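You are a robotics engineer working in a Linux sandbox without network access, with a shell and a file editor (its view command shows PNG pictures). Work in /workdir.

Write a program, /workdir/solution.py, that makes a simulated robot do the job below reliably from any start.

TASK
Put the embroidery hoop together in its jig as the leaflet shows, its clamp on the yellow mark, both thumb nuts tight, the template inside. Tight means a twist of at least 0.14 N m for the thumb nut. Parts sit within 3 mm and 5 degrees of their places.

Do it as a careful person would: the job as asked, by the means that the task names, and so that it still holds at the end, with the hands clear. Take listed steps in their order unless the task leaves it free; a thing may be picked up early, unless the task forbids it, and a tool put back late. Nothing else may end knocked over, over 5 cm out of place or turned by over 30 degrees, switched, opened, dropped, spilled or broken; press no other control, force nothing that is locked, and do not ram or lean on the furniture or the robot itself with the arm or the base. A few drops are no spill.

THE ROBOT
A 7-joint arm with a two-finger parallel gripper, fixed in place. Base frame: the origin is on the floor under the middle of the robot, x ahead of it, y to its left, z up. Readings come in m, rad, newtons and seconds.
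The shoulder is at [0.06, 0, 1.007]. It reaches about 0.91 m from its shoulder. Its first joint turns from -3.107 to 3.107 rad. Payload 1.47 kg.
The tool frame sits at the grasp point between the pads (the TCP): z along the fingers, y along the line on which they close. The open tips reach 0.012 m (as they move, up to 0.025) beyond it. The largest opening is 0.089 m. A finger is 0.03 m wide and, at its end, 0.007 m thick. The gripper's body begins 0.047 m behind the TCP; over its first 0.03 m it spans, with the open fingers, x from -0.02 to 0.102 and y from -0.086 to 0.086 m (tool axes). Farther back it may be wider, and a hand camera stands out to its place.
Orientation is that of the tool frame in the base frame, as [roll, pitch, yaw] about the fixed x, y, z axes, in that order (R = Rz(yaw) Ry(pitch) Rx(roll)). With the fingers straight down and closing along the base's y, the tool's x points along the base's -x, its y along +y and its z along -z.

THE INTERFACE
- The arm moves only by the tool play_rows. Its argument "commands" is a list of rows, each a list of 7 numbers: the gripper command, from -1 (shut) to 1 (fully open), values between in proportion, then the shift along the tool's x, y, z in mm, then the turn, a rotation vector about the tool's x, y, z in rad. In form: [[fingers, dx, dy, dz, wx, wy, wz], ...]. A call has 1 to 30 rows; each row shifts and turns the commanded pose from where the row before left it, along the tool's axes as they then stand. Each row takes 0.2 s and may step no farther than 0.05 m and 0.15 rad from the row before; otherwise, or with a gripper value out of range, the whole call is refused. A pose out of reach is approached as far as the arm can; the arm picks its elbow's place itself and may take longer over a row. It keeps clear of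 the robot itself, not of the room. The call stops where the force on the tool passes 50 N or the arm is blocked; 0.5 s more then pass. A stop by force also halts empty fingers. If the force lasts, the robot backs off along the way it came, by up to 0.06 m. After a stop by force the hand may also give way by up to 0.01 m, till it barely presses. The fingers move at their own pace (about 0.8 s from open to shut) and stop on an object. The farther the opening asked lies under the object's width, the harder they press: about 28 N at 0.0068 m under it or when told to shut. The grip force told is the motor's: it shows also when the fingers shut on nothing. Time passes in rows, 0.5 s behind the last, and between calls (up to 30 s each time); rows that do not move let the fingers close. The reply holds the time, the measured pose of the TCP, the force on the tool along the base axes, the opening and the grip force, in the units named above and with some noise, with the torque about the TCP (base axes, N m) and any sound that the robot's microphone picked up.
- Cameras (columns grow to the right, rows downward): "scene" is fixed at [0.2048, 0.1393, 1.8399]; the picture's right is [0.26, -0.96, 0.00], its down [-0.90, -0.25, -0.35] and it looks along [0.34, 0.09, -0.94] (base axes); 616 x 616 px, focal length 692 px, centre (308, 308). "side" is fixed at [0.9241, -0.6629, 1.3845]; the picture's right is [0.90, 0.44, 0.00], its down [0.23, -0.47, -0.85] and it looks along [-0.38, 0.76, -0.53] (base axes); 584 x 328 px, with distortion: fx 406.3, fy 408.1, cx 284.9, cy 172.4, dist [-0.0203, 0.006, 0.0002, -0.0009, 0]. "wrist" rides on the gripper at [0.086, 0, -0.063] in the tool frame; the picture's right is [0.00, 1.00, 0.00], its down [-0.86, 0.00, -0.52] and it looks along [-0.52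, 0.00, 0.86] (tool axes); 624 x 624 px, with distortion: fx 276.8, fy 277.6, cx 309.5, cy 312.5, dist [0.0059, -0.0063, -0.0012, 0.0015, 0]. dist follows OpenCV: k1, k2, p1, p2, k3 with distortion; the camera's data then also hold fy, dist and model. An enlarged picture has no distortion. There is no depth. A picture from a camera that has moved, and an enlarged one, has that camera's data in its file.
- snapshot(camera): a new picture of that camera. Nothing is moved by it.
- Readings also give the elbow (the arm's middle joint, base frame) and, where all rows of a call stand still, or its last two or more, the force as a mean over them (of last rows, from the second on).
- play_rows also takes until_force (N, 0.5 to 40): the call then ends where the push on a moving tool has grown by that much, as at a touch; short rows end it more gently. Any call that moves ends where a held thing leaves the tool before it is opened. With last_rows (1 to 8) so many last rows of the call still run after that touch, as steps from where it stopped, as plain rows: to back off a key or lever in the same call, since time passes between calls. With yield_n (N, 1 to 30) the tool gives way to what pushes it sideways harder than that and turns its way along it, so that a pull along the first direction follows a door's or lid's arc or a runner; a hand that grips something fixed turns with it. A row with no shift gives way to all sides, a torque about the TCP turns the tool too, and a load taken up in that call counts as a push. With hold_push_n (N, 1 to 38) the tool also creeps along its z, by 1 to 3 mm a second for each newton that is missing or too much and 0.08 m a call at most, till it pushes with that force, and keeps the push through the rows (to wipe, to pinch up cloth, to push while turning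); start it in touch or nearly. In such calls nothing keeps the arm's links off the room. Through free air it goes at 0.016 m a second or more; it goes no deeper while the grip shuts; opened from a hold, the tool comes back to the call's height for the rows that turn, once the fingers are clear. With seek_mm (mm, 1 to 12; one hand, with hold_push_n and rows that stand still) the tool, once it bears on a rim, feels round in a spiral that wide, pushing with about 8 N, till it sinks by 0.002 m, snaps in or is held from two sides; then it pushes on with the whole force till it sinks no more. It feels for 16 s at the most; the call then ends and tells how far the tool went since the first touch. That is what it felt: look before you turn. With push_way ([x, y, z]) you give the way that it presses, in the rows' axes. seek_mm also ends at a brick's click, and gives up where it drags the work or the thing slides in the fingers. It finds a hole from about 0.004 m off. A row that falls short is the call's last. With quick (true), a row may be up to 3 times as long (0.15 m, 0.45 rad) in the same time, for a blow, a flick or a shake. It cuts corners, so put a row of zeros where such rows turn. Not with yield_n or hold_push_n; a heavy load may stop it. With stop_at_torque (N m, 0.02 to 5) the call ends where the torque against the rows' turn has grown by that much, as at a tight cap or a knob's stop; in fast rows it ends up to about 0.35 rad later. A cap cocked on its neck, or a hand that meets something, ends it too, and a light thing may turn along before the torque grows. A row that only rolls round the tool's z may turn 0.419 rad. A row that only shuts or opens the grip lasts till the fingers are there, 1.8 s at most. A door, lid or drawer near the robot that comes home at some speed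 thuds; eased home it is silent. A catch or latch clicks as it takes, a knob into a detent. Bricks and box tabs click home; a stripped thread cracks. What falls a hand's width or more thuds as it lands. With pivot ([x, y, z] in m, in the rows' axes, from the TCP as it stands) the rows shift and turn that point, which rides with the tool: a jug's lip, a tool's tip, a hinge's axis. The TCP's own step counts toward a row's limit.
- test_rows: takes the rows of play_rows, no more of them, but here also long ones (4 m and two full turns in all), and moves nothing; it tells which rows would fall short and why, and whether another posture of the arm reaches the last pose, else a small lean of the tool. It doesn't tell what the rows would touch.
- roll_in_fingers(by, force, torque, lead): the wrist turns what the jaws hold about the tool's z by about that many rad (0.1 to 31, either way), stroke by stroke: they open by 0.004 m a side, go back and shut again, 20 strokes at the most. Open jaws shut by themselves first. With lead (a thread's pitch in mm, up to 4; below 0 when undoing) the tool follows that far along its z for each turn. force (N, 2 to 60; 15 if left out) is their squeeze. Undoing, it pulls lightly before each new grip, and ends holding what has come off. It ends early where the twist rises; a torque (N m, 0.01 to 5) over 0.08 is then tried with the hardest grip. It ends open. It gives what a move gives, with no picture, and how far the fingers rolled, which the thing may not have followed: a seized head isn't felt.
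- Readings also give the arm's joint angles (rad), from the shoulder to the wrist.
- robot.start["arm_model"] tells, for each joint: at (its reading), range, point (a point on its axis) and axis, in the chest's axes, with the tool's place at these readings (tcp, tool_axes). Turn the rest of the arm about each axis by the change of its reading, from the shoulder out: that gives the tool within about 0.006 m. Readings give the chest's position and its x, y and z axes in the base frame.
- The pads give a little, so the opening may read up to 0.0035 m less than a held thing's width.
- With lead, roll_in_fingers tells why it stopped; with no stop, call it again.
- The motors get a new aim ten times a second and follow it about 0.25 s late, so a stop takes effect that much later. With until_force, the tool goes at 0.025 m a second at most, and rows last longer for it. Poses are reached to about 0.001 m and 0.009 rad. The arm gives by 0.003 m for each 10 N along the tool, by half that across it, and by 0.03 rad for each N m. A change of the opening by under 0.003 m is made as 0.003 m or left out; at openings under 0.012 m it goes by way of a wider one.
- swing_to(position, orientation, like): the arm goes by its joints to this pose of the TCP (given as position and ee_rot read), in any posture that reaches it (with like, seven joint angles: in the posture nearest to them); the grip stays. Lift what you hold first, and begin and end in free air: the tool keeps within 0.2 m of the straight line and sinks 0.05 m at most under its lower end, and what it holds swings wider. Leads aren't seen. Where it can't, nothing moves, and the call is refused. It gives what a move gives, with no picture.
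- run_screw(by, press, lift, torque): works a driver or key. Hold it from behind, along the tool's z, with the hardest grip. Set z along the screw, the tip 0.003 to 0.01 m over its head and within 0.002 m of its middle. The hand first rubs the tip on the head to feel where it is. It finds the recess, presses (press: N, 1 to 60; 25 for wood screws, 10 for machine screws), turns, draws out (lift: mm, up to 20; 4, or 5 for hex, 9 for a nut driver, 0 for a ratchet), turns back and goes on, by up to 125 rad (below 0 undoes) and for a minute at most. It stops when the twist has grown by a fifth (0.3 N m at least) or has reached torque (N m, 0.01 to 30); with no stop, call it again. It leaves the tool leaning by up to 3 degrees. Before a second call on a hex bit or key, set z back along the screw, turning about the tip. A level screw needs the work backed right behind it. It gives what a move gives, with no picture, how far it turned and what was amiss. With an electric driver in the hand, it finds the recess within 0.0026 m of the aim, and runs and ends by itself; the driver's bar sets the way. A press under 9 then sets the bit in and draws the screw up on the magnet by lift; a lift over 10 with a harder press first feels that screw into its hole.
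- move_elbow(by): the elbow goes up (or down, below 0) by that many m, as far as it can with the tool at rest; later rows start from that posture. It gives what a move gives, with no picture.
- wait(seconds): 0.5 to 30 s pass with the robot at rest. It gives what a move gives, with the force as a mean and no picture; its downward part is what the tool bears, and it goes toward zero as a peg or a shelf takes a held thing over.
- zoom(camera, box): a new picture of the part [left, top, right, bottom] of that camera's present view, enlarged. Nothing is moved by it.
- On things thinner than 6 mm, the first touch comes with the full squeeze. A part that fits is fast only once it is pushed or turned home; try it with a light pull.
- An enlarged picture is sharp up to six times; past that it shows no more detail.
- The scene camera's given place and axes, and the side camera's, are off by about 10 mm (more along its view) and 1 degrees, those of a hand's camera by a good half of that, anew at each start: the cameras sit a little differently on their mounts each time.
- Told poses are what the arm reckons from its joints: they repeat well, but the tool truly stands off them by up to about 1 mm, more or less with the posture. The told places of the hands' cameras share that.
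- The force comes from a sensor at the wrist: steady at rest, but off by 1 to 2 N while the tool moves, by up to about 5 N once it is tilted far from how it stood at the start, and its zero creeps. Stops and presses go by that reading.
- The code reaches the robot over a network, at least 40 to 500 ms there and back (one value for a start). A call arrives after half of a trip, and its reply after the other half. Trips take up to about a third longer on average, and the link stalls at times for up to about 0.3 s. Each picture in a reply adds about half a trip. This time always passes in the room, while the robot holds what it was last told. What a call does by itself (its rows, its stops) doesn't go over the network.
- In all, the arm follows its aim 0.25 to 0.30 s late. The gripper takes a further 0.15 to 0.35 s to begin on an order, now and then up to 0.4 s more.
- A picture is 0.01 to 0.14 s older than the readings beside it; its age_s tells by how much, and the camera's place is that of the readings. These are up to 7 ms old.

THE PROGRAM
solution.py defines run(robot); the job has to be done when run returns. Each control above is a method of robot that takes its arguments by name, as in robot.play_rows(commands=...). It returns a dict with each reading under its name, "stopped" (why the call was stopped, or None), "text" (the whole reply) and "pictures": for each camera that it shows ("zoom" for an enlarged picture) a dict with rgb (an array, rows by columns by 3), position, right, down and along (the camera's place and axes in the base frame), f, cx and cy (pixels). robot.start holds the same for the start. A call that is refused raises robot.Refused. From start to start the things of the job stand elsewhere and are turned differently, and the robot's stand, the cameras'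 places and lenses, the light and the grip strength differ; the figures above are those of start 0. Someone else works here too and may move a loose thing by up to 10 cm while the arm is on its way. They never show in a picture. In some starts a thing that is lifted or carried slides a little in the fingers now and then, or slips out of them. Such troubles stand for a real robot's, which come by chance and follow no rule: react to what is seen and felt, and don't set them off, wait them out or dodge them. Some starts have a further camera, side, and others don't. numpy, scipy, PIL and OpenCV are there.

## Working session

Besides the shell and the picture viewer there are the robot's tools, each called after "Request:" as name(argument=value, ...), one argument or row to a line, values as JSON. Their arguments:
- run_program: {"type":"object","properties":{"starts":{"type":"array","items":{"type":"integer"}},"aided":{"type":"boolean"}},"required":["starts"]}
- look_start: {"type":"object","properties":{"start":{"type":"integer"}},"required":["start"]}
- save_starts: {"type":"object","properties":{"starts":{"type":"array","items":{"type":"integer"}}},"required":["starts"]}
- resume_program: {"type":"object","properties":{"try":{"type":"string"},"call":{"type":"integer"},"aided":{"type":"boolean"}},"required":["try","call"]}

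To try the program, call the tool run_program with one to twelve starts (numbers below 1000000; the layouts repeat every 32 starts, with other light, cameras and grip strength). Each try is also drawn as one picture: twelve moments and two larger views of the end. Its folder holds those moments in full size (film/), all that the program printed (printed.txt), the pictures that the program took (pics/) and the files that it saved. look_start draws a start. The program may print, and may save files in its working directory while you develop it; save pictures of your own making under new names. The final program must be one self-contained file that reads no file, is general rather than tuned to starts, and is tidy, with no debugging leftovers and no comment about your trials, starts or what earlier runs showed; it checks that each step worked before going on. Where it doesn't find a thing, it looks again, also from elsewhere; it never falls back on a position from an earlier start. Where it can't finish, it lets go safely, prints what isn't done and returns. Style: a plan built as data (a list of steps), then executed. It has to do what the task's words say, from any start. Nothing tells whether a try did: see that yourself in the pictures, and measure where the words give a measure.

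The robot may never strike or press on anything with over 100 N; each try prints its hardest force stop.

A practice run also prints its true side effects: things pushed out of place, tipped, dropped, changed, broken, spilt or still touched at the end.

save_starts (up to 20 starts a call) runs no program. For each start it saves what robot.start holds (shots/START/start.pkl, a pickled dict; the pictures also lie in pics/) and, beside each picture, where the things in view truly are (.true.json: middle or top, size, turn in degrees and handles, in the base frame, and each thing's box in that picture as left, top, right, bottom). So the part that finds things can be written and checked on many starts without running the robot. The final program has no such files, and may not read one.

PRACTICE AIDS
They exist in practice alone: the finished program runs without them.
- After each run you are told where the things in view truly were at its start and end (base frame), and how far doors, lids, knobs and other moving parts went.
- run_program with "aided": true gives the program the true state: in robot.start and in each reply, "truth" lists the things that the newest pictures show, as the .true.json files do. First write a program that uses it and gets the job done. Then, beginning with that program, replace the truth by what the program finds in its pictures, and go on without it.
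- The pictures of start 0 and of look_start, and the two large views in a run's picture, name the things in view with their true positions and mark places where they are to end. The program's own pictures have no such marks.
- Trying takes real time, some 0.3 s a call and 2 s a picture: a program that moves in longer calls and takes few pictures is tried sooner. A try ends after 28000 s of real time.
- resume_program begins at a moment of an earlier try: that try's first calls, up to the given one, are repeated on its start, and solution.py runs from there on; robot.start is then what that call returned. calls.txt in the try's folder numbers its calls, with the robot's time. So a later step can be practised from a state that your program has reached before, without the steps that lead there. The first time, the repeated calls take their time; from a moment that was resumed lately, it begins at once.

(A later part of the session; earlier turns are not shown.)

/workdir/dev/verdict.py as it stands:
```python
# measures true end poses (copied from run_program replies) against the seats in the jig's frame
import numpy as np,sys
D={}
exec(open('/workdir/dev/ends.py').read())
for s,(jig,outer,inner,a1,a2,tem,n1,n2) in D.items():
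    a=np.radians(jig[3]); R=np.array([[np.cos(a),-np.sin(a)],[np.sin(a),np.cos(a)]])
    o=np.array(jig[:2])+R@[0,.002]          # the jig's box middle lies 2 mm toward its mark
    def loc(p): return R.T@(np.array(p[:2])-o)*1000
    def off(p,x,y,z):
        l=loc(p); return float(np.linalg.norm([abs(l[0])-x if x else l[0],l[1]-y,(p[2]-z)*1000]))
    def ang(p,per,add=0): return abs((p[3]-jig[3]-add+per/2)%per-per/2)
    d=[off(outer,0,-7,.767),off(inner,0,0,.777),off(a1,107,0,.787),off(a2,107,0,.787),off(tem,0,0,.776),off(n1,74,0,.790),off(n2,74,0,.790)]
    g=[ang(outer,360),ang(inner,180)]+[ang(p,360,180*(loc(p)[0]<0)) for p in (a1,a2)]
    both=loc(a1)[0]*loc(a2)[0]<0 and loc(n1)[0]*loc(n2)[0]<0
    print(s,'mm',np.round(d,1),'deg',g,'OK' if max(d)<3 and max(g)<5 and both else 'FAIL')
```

View /workdir/dev/ends_b.png

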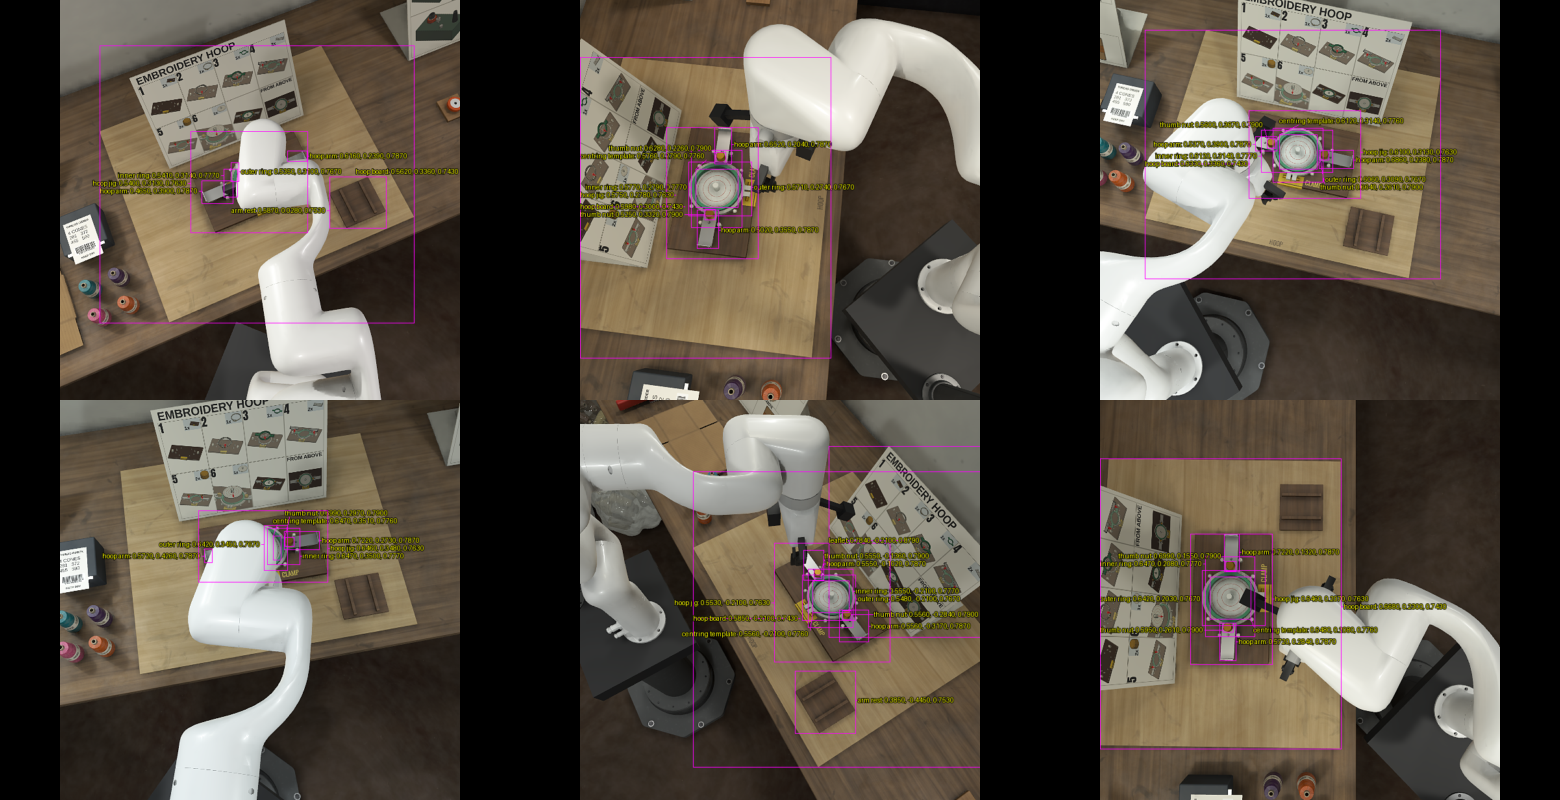

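Request:
run_program(
  starts=[28,29,30,31],
)

```text
start 28: the program ran to its end; ended at 869 s after 442 calls; force stops 0; side effects: none; picture: runs/029_start28/film.png
truly, at the start (base frame, m): outer ring middle [0.325, -0.064, 0.751], turned -5.0 degrees; inner ring middle [0.6, -0.653, 0.761], turned -134.0 degrees; hoop arm middle [0.354, -0.545, 0.769], turned -90.0 degrees; hoop arm middle [0.416, -0.545, 0.769], turned -90.0 degrees; centring template middle [0.531, 0.008, 0.76], turned -136.0 degrees; thumb nut middle [0.289, -0.544, 0.754], turned 111.0 degrees; thumb nut middle [0.303, -0.395, 0.754], turned 17.0 degrees; purple banded cone middle [0.443, 0.127, 0.787], turned -150.0 degrees; orange banded cone middle [0.365, 0.127, 0.787], turned 70.0 degrees; order label middle [0.565, 0.175, 0.815], turned -90.0 degrees; teal banded cone middle [0.443, 0.205, 0.787], turned 140.0 degrees; pink banded cone middle [0.365, 0.205, 0.787], turned 0.0 degrees; label feeder middle [0.591, 0.175, 0.777], turned -90.0 degrees; hoop jig middle [0.553, -0.31, 0.763], turned -90.0 degrees; hoop board middle [0.585, -0.31, 0.743], turned -90.0 degrees
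truly, at the end (base frame, m): outer ring middle [0.548, -0.311, 0.767], turned -91.0 degrees; inner ring middle [0.555, -0.31, 0.777], turned -91.0 degrees; hoop arm middle [0.555, -0.203, 0.787], turned 93.0 degrees; hoop arm middle [0.556, -0.417, 0.787], turned -86.0 degrees; centring template middle [0.555, -0.31, 0.776], turned -106.0 degrees; thumb nut middle [0.556, -0.236, 0.79], turned 113.0 degrees; thumb nut middle [0.554, -0.384, 0.79], turned 7.0 degrees; hoop jig middle [0.553, -0.31, 0.763], turned -90.0 degrees; hoop board middle [0.585, -0.31, 0.743], turned -90.0 degrees
truly, parts that move: order carton back top flap turns from 90 (shut) to 0 (open) degrees: 0 at the start, 0 to 0 on the way, 0 at the end; order carton right wall turns from 90 (shut) to 0 (open) degrees: 2 at the start, 2 to 2 on the way, 2 at the end
Next: the outer ring in the jig, its clamp on the yellow mark
Next: the inner ring in the outer ring
Next: the right arm on its ear
Next: the left arm on its ear
Next: the right thumb nut, tight
The thumb nut stands a twist of 0.19 N m
Next: the left thumb nut, tight
The thumb nut stands a twist of 0.19 N m
Next: the template inside the hoop

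start 29: the program ran to its end; ended at 1059 s after 544 calls; force stops 0; side effects: none; picture: runs/029_start29/film.png
truly, at the start (base frame, m): outer ring middle [0.31, 0.244, 0.751], turned 131.0 degrees; inner ring middle [0.849, 0.048, 0.761], turned -69.0 degrees; hoop arm middle [0.6, -0.029, 0.769], turned -45.0 degrees; hoop arm middle [0.644, 0.015, 0.769], turned -45.0 degrees; centring template middle [0.422, 0.545, 0.76], turned -171.0 degrees; thumb nut middle [0.52, -0.02, 0.754], turned -39.0 degrees; thumb nut middle [0.307, 0.395, 0.754], turned -72.0 degrees; hoop jig middle [0.575, 0.278, 0.763], turned -45.0 degrees; hoop board middle [0.598, 0.301, 0.743], turned -45.0 degrees; leaflet middle [0.738, 0.441, 0.879], turned -45.0 degrees; purple banded cone middle [0.188, 0.509, 0.787], turned -105.0 degrees; orange banded cone middle [0.133, 0.454, 0.787], turned 115.0 degrees
truly, at the end (base frame, m): outer ring middle [0.571, 0.274, 0.767], turned -45.0 degrees; inner ring middle [0.577, 0.28, 0.777], turned -45.0 degrees; hoop arm middle [0.501, 0.355, 0.787], turned 135.0 degrees; hoop arm middle [0.653, 0.204, 0.787], turned -44.0 degrees; centring template middle [0.577, 0.281, 0.776], turned 159.0 degrees; thumb nut middle [0.629, 0.228, 0.79], turned -79.0 degrees; thumb nut middle [0.524, 0.332, 0.79], turned -142.0 degrees; hoop jig middle [0.575, 0.278, 0.763], turned -45.0 degrees; hoop board middle [0.598, 0.3, 0.743], turned -45.0 degrees; arm rest middle [0.622, -0.007, 0.753], turned -45.0 degrees
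truly, parts that move: order carton back wall turns from 90 (shut) to 0 (open) degrees: 178 at the start, 178 to 178 on the way, 178 at the end
Next: the outer ring in the jig, its clamp on the yellow mark
Next: the inner ring in the outer ring
Next: the right arm on its ear
Next: the left arm on its ear
Trouble: the hoop arm sits askew in the fingers
Trouble: the inner ring is out of its seat
Next: the inner ring in the outer ring
Next: the left arm on its ear
Next: the right thumb nut, tight
The thumb nut stands a twist of 0.19 N m
Next: the left thumb nut, tight
The thumb nut stands a twist of 0.19 N m
Next: the template inside the hoop

start 30: the program ran to its end; ended at 1049 s after 446 calls; force stops 0; side effects: none; picture: runs/029_start30/film.png
truly, at the start (base frame, m): outer ring middle [0.339, 0.344, 0.751], turned -37.0 degrees; inner ring middle [0.873, 0.03, 0.761], turned -140.0 degrees; hoop arm middle [0.636, -0.064, 0.769], turned -45.0 degrees; hoop arm middle [0.68, -0.021, 0.769], turned -45.0 degrees; centring template middle [0.449, 0.524, 0.76], turned -153.0 degrees; thumb nut middle [0.563, 0.044, 0.754], turned 147.0 degrees; thumb nut middle [0.409, 0.256, 0.754], turned 1.0 degrees; hoop jig middle [0.61, 0.242, 0.763], turned -45.0 degrees; hoop board middle [0.633, 0.265, 0.743], turned -45.0 degrees
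truly, at the end (base frame, m): outer ring middle [0.607, 0.238, 0.767], turned -45.0 degrees; inner ring middle [0.612, 0.244, 0.777], turned -45.0 degrees; hoop arm middle [0.535, 0.319, 0.787], turned 138.0 degrees; hoop arm middle [0.688, 0.169, 0.787], turned -43.0 degrees; centring template middle [0.612, 0.244, 0.776], turned 178.0 degrees; thumb nut middle [0.665, 0.192, 0.79], turned 108.0 degrees; thumb nut middle [0.56, 0.296, 0.79], turned -68.0 degrees; hoop jig middle [0.61, 0.242, 0.763], turned -45.0 degrees; hoop board middle [0.633, 0.265, 0.743], turned -45.0 degrees
truly, parts that move: order carton right bottom flap turns from 90 (shut) to 0 (open) degrees: -0 at the start, -0 to -0 on the way, -0 at the end; order carton right wall turns from 90 (shut) to 0 (open) degrees: 2 at the start, 2 to 2 on the way, 2 at the end
Next: the outer ring in the jig, its clamp on the yellow mark
Trouble: the outer ring isn't where it was seen
Next: the outer ring in the jig, its clamp on the yellow mark
Next: the inner ring in the outer ring
Next: the right arm on its ear
Next: the left arm on its ear
Next: the right thumb nut, tight
The thumb nut stands a twist of 0.19 N m
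Next: the left thumb nut, tight
The thumb nut stands a twist of 0.19 N m
Next: the template inside the hoop

start 31: the program ran to its end; ended at 899 s after 437 calls; force stops 0; side effects: none; picture: runs/029_start31/film.png
truly, at the start (base frame, m): outer ring middle [0.257, 0.257, 0.751], turned -142.0 degrees; inner ring middle [0.856, 0.121, 0.761], turned -124.0 degrees; hoop arm middle [0.6, -0.029, 0.769], turned -45.0 degrees; hoop arm middle [0.644, 0.015, 0.769], turned -45.0 degrees; centring template middle [0.349, 0.405, 0.76], turned -108.0 degrees; thumb nut middle [0.57, -0.106, 0.752], turned 108.0 degrees; thumb nut middle [0.531, 0.091, 0.754], turned 25.0 degrees; arm rest middle [0.622, -0.007, 0.753], turned -45.0 degrees; hoop jig middle [0.575, 0.278, 0.763], turned -45.0 degrees; hoop board middle [0.598, 0.3, 0.743], turned -45.0 degrees
truly, at the end (base frame, m): outer ring middle [0.571, 0.274, 0.767], turned -45.0 degrees; inner ring middle [0.576, 0.279, 0.777], turned -46.0 degrees; hoop arm middle [0.501, 0.356, 0.787], turned 133.0 degrees; hoop arm middle [0.651, 0.203, 0.787], turned -45.0 degrees; centring template middle [0.576, 0.279, 0.776], turned -138.0 degrees; thumb nut middle [0.524, 0.332, 0.79], turned 37.0 degrees; thumb nut middle [0.628, 0.226, 0.79], turned -16.0 degrees; hoop jig middle [0.575, 0.278, 0.763], turned -45.0 degrees; hoop board middle [0.598, 0.3, 0.743], turned -45.0 degrees; arm rest middle [0.622, -0.007, 0.753], turned -45.0 degrees
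truly, parts that move: order carton right bottom flap turns from 90 (shut) to 0 (open) degrees: -0 at the start, -0 to -0 on the way, -0 at the end
Next: the outer ring in the jig, its clamp on the yellow mark
Next: the inner ring in the outer ring
Next: the right arm on its ear
Next: the left arm on its ear
Next: the right thumb nut, tight
The thumb nut stands a twist of 0.19 N m
Next: the left thumb nut, tight
The thumb nut stands a twist of 0.19 N m
Next: the template inside the hoop
```

```bash
cd /workdir && cat >> dev/ends.py <<'E'
D[28]=[(.553,-.31,.763,-90),(.548,-.311,.767,-91),(.555,-.31,.777,-91),(.555,-.203,.787,93),(.556,-.417,.787,-86),(.555,-.31,.776),(.556,-.236,.79),(.554,-.384,.79)]
D[29]=[(.575,.278,.763,-45),(.571,.274,.767,-45),(.577,.28,.777,-45),(.501,.355,.787,135),(.653,.204,.787,-44),(.577,.281,.776),(.629,.228,.79),(.524,.332,.79)]
D[30]=[(.61,.242,.763,-45),(.607,.238,.767,-45),(.612,.244,.777,-45),(.535,.319,.787,138),(.688,.169,.787,-43),(.612,.244,.776),(.665,.192,.79),(.56,.296,.79)]
D[31]=[(.575,.278,.763,-45),(.571,.274,.767,-45),(.576,.279,.777,-46),(.501,.356,.787,133),(.651,.203,.787,-45),(.576,.279,.776),(.524,.332,.79),(.628,.226,.79)]
E
python dev/verdict.py | sed 's/np.float64//g' | tail -4; md5sum solution.py; ls runs/029_start29/pics | grep -v json | tr '\n' ' '; echo; awk '$2>170 && $2<470' runs/029_start29/calls.txt | grep -E "zoom|snap" | tr '\n' ';'
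```

```text
28 mm [1. 0. 0. 1. 0. 1. 1.] deg [1.0, 1.0, (3.0), (4.0)] OK
29 mm [0.7 0.8 0.3 1.  1.7 0.9 0.3] deg [0.0, 0.0, (0.0), (1.0)] OK
30 mm [0.7 0.8 0.8 1.6 0.8 1.6 0.9] deg [0.0, 0.0, (3.0), (2.0)] OK
31 mm [0.7 0.6 1.  1.3 0.6 0.3 1.3] deg [0.0, 1.0, (2.0), (0.0)] OK
c311ad797b511f4ea94cc443d4f950dc  solution.py
000_scene.png 000_side.png 000_wrist.png 005_wrist.png 009_wrist.png 013_wrist.png 017_wrist.png 021_wrist.png 024_wrist.png 030_wrist.png 034_wrist.png 038_wrist.png 043_wrist.png 044_zoom.png 049_wrist.png 050_zoom.png 065_wrist.png 066_zoom.png 070_wrist.png 071_zoom.png 088_wrist.png 089_zoom.png 098_wrist.png 099_zoom.png 106_wrist.png 107_zoom.png 112_wrist.png 113_zoom.png 121_wrist.png 122_zoom.png 128_wrist.png 129_zoom.png 140_wrist.png 141_zoom.png 146_wrist.png 147_zoom.png 151_wrist.png 152_zoom.png 157_wrist.png 158_zoom.png 166_wrist.png 167_zoom.png 170_wrist.png 171_zoom.png 175_wrist.png 176_zoom.png 189_wrist.png 190_zoom.png 194_wrist.png 195_zoom.png 200_wrist.png 201_zoom.png 209_wrist.png 210_zoom.png 213_wrist.png 214_zoom.png 217_wrist.png 218_zoom.png 232_wrist.png 235_wrist.png 236_zoom.png 241_wrist.png 244_wrist.png 245_zoom.png 247_wrist.png 248_zoom.png 251_wrist.png 252_zoom.png 256_wrist.png 257_zoom.png 288_wrist.png 291_wrist.png 292_zoom.png 297_wrist.png 300_wrist.png 301_zoom.png 303_wrist.png 304_zoom.png 307_wrist.png 308_zoom.png 312_wrist.png 313_zoom.png 318_wrist.png 319_zoom.png 328_wrist.png 329_zoom.png 333_wrist.png 334_zoom.png 337_wrist.png 338_zoom.png 353_wrist.png 354_zoom.png 358_wrist.png 361_wrist.png 362_zoom.png 364_wrist.png 365_zoom.png 367_wrist.png 368_zoom.png 370_wrist.png 371_zoom.png 376_wrist.png 377_zoom.png 381_wrist.png 382_zoom.png 389_wrist.png 390_zoom.png 393_wrist.png 394_zoom.png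 437_wrist.png 438_zoom.png 442_wrist.png 445_wrist.png 446_zoom.png 448_wrist.png 449_zoom.png 451_wrist.png 452_zoom.png 454_wrist.png 455_zoom.png 457_wrist.png 458_zoom.png 462_wrist.png 463_zoom.png 467_wrist.png 468_zoom.png 476_wrist.png 477_zoom.png 480_wrist.png 481_zoom.png 524_wrist.png 525_zoom.png 530_wrist.png 531_zoom.png 535_wrist.png 536_zoom.png 548_wrist.png 549_zoom.png 553_wrist.png 554_zoom.png 570_wrist.png 571_zoom.png 575_wrist.png 578_wrist.png 579_zoom.png 581_wrist.png 582_zoom.png 584_wrist.png 585_zoom.png 587_wrist.png 588_zoom.png 590_wrist.png 591_zoom.png 593_wrist.png 594_zoom.png 596_wrist.png 597_zoom.png 
115 179.1 s snapshot;116 179.3 s zoom;120 186.4 s snapshot;121 186.7 s zoom;125 191.8 s snapshot;126 192.0 s zoom;130 198.9 s snapshot;131 199.1 s zoom;138 208.1 s snapshot;139 208.3 s zoom;142 212.8 s snapshot;143 213.0 s zoom;146 216.6 s snapshot;147 216.8 s zoom;159 233.2 s snapshot;160 233.5 s zoom;164 238.7 s snapshot;165 238.9 s zoom;169 245.8 s snapshot;170 246.0 s zoom;177 254.3 s snapshot;178 254.5 s zoom;181 261.6 s snapshot;182 261.9 s zoom;185 265.5 s snapshot;186 265.8 s zoom;198 290.0 s snapshot;201 296.3 s snapshot;202 308.4 s zoom;206 313.5 s snapshot;209 316.1 s snapshot;210 316.3 s zoom;212 318.3 s snapshot;213 318.6 s zoom;216 324.1 s snapshot;217 324.3 s zoom;220 331.5 s snapshot;221 331.8 s zoom;250 374.3 s snapshot;253 380.7 s snapshot;254 387.5 s zoom;258 393.3 s snapshot;261 395.9 s snapshot;262 396.1 s zoom;264 398.2 s snapshot;265 398.4 s zoom;268 401.8 s snapshot;269 402.0 s zoom;273 409.8 s snapshot;274 410.0 s zoom;278 416.8 s snapshot;279 417.0 s zoom;288 427.2 s snapshot;289 427.4 s zoom;292 434.6 s snapshot;293 434.8 s zoom;296 438.4 s snapshot;297 438.6 s zoom;311 456.9 s snapshot;312 457.1 s zoom;316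 464.1 s snapshot;319 466.7 s snapshot;320 466.9 s zoom;322 469.0 s snapshot;323 469.2 s zoom;
```

View /workdir/runs/029_start29/film.png

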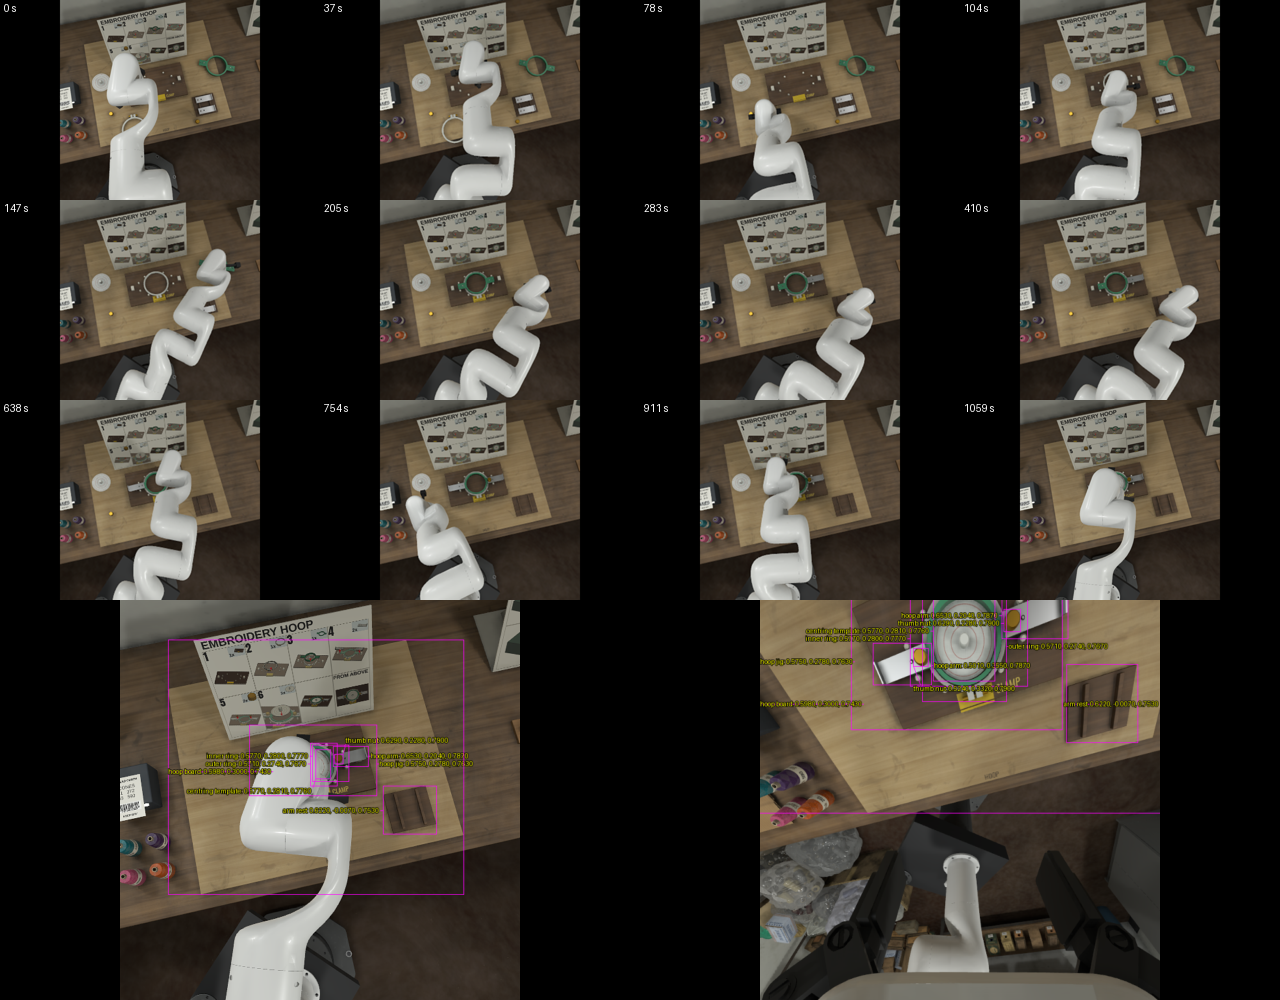

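```bash
cd /workdir && p=runs/029_start29/pics; python dev/sheet.py dev/s29.png 4 $p/175_wrist.png $p/194_wrist.png $p/213_wrist.png $p/217_wrist.png $p/241_wrist.png $p/244_wrist.png $p/245_zoom.png $p/248_zoom.png $p/252_zoom.png $p/257_zoom.png $p/301_zoom.png $p/304_zoom.png; cat dev/sheet.py | head -20
for r in 027_start19 027_start20 028_start25; do echo $r; ls runs/$r/pics | grep png | awk -F_ '{n=$1+0; if (prev=="wrist.png" && $2=="wrist.png" && n>45) printf "%s->%s ", pn, n; prev=$2; pn=n}'; echo; done
```

```text
import sys,pickle,numpy as np,cv2
def sheet(ims,cols,out,size=None):
    if size: ims=[cv2.resize(i,size,interpolation=cv2.INTER_AREA) for i in ims]
    h=max(i.shape[0] for i in ims); w=max(i.shape[1] for i in ims)
    rows=(len(ims)+cols-1)//cols
    S=np.zeros((rows*h,cols*w,3),np.uint8)
    for k,i in enumerate(ims):
        S[k//cols*h:k//cols*h+i.shape[0],k%cols*w:k%cols*w+i.shape[1]]=i
    cv2.imwrite(out,S)
if __name__=="__main__":
    sheet([cv2.imread(p) for p in sys.argv[3:]],int(sys.argv[2]),sys.argv[1])
027_start19
233->236 324->327 440->443 448->451 513->516 
027_start20
71->75 82->87 261->264 298->302 307->310 387->390 521->524 
028_start25
233->236 271->274 280->283 325->328 333->336 422->425 549->552 
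```

View /workdir/dev/s29.png

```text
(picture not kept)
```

```bash
cd /workdir && ls runs/00[1-4]*/pics 2>/dev/null | grep zoom | head -20; ls *.png dev/*leaf* 2>/dev/null | head; python dev/sheet.py dev/slips.png 4 runs/027_start19/pics/440_wrist.png runs/027_start19/pics/443_wrist.png runs/027_start20/pics/071_wrist.png runs/027_start20/pics/075_wrist.png runs/027_start20/pics/298_wrist.png runs/027_start20/pics/302_wrist.png runs/028_start25/pics/271_wrist.png runs/028_start25/pics/274_wrist.png; for d in runs/00[1-4]*; do echo $d $(ls $d/pics | grep png | wc -l); done
```

```text
001_zoom.json
001_zoom.png
002_zoom.json
002_zoom.png
003_zoom.json
003_zoom.png
004_zoom.json
004_zoom.png
005_zoom.json
005_zoom.png
006_zoom.json
006_zoom.png
007_zoom.json
007_zoom.png
008_zoom.json
008_zoom.png
009_zoom.json
009_zoom.png
010_zoom.json
010_zoom.png
runs/001_start0 18
runs/003_start0 24
runs/004_start7 47
```

View /workdir/dev/slips.png

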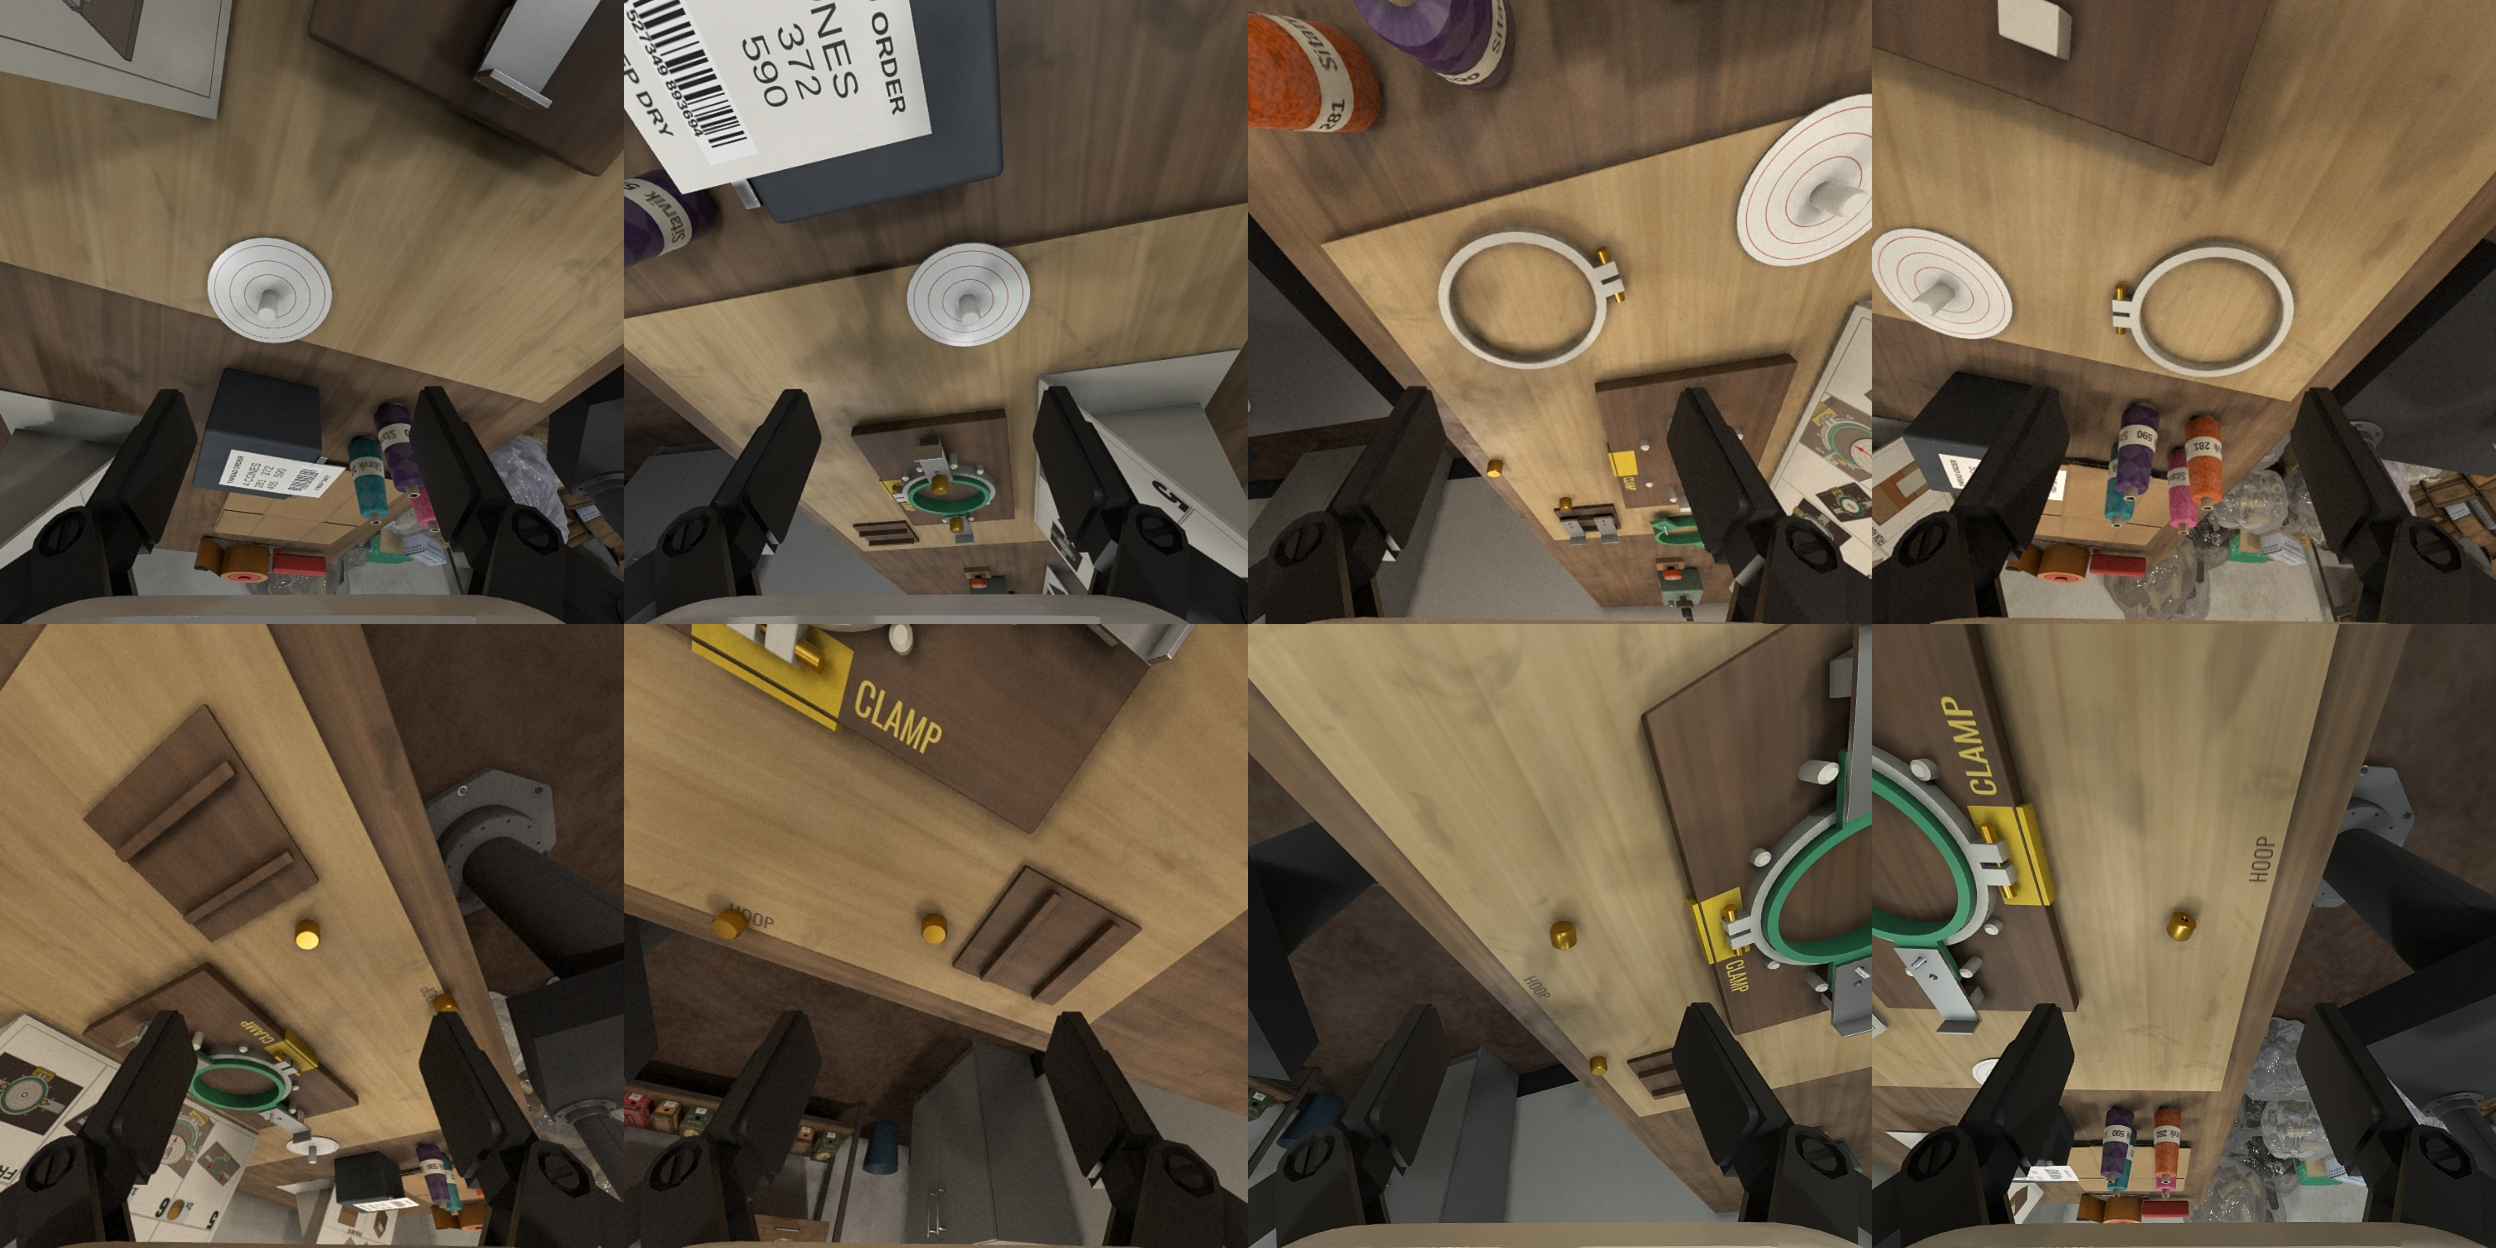

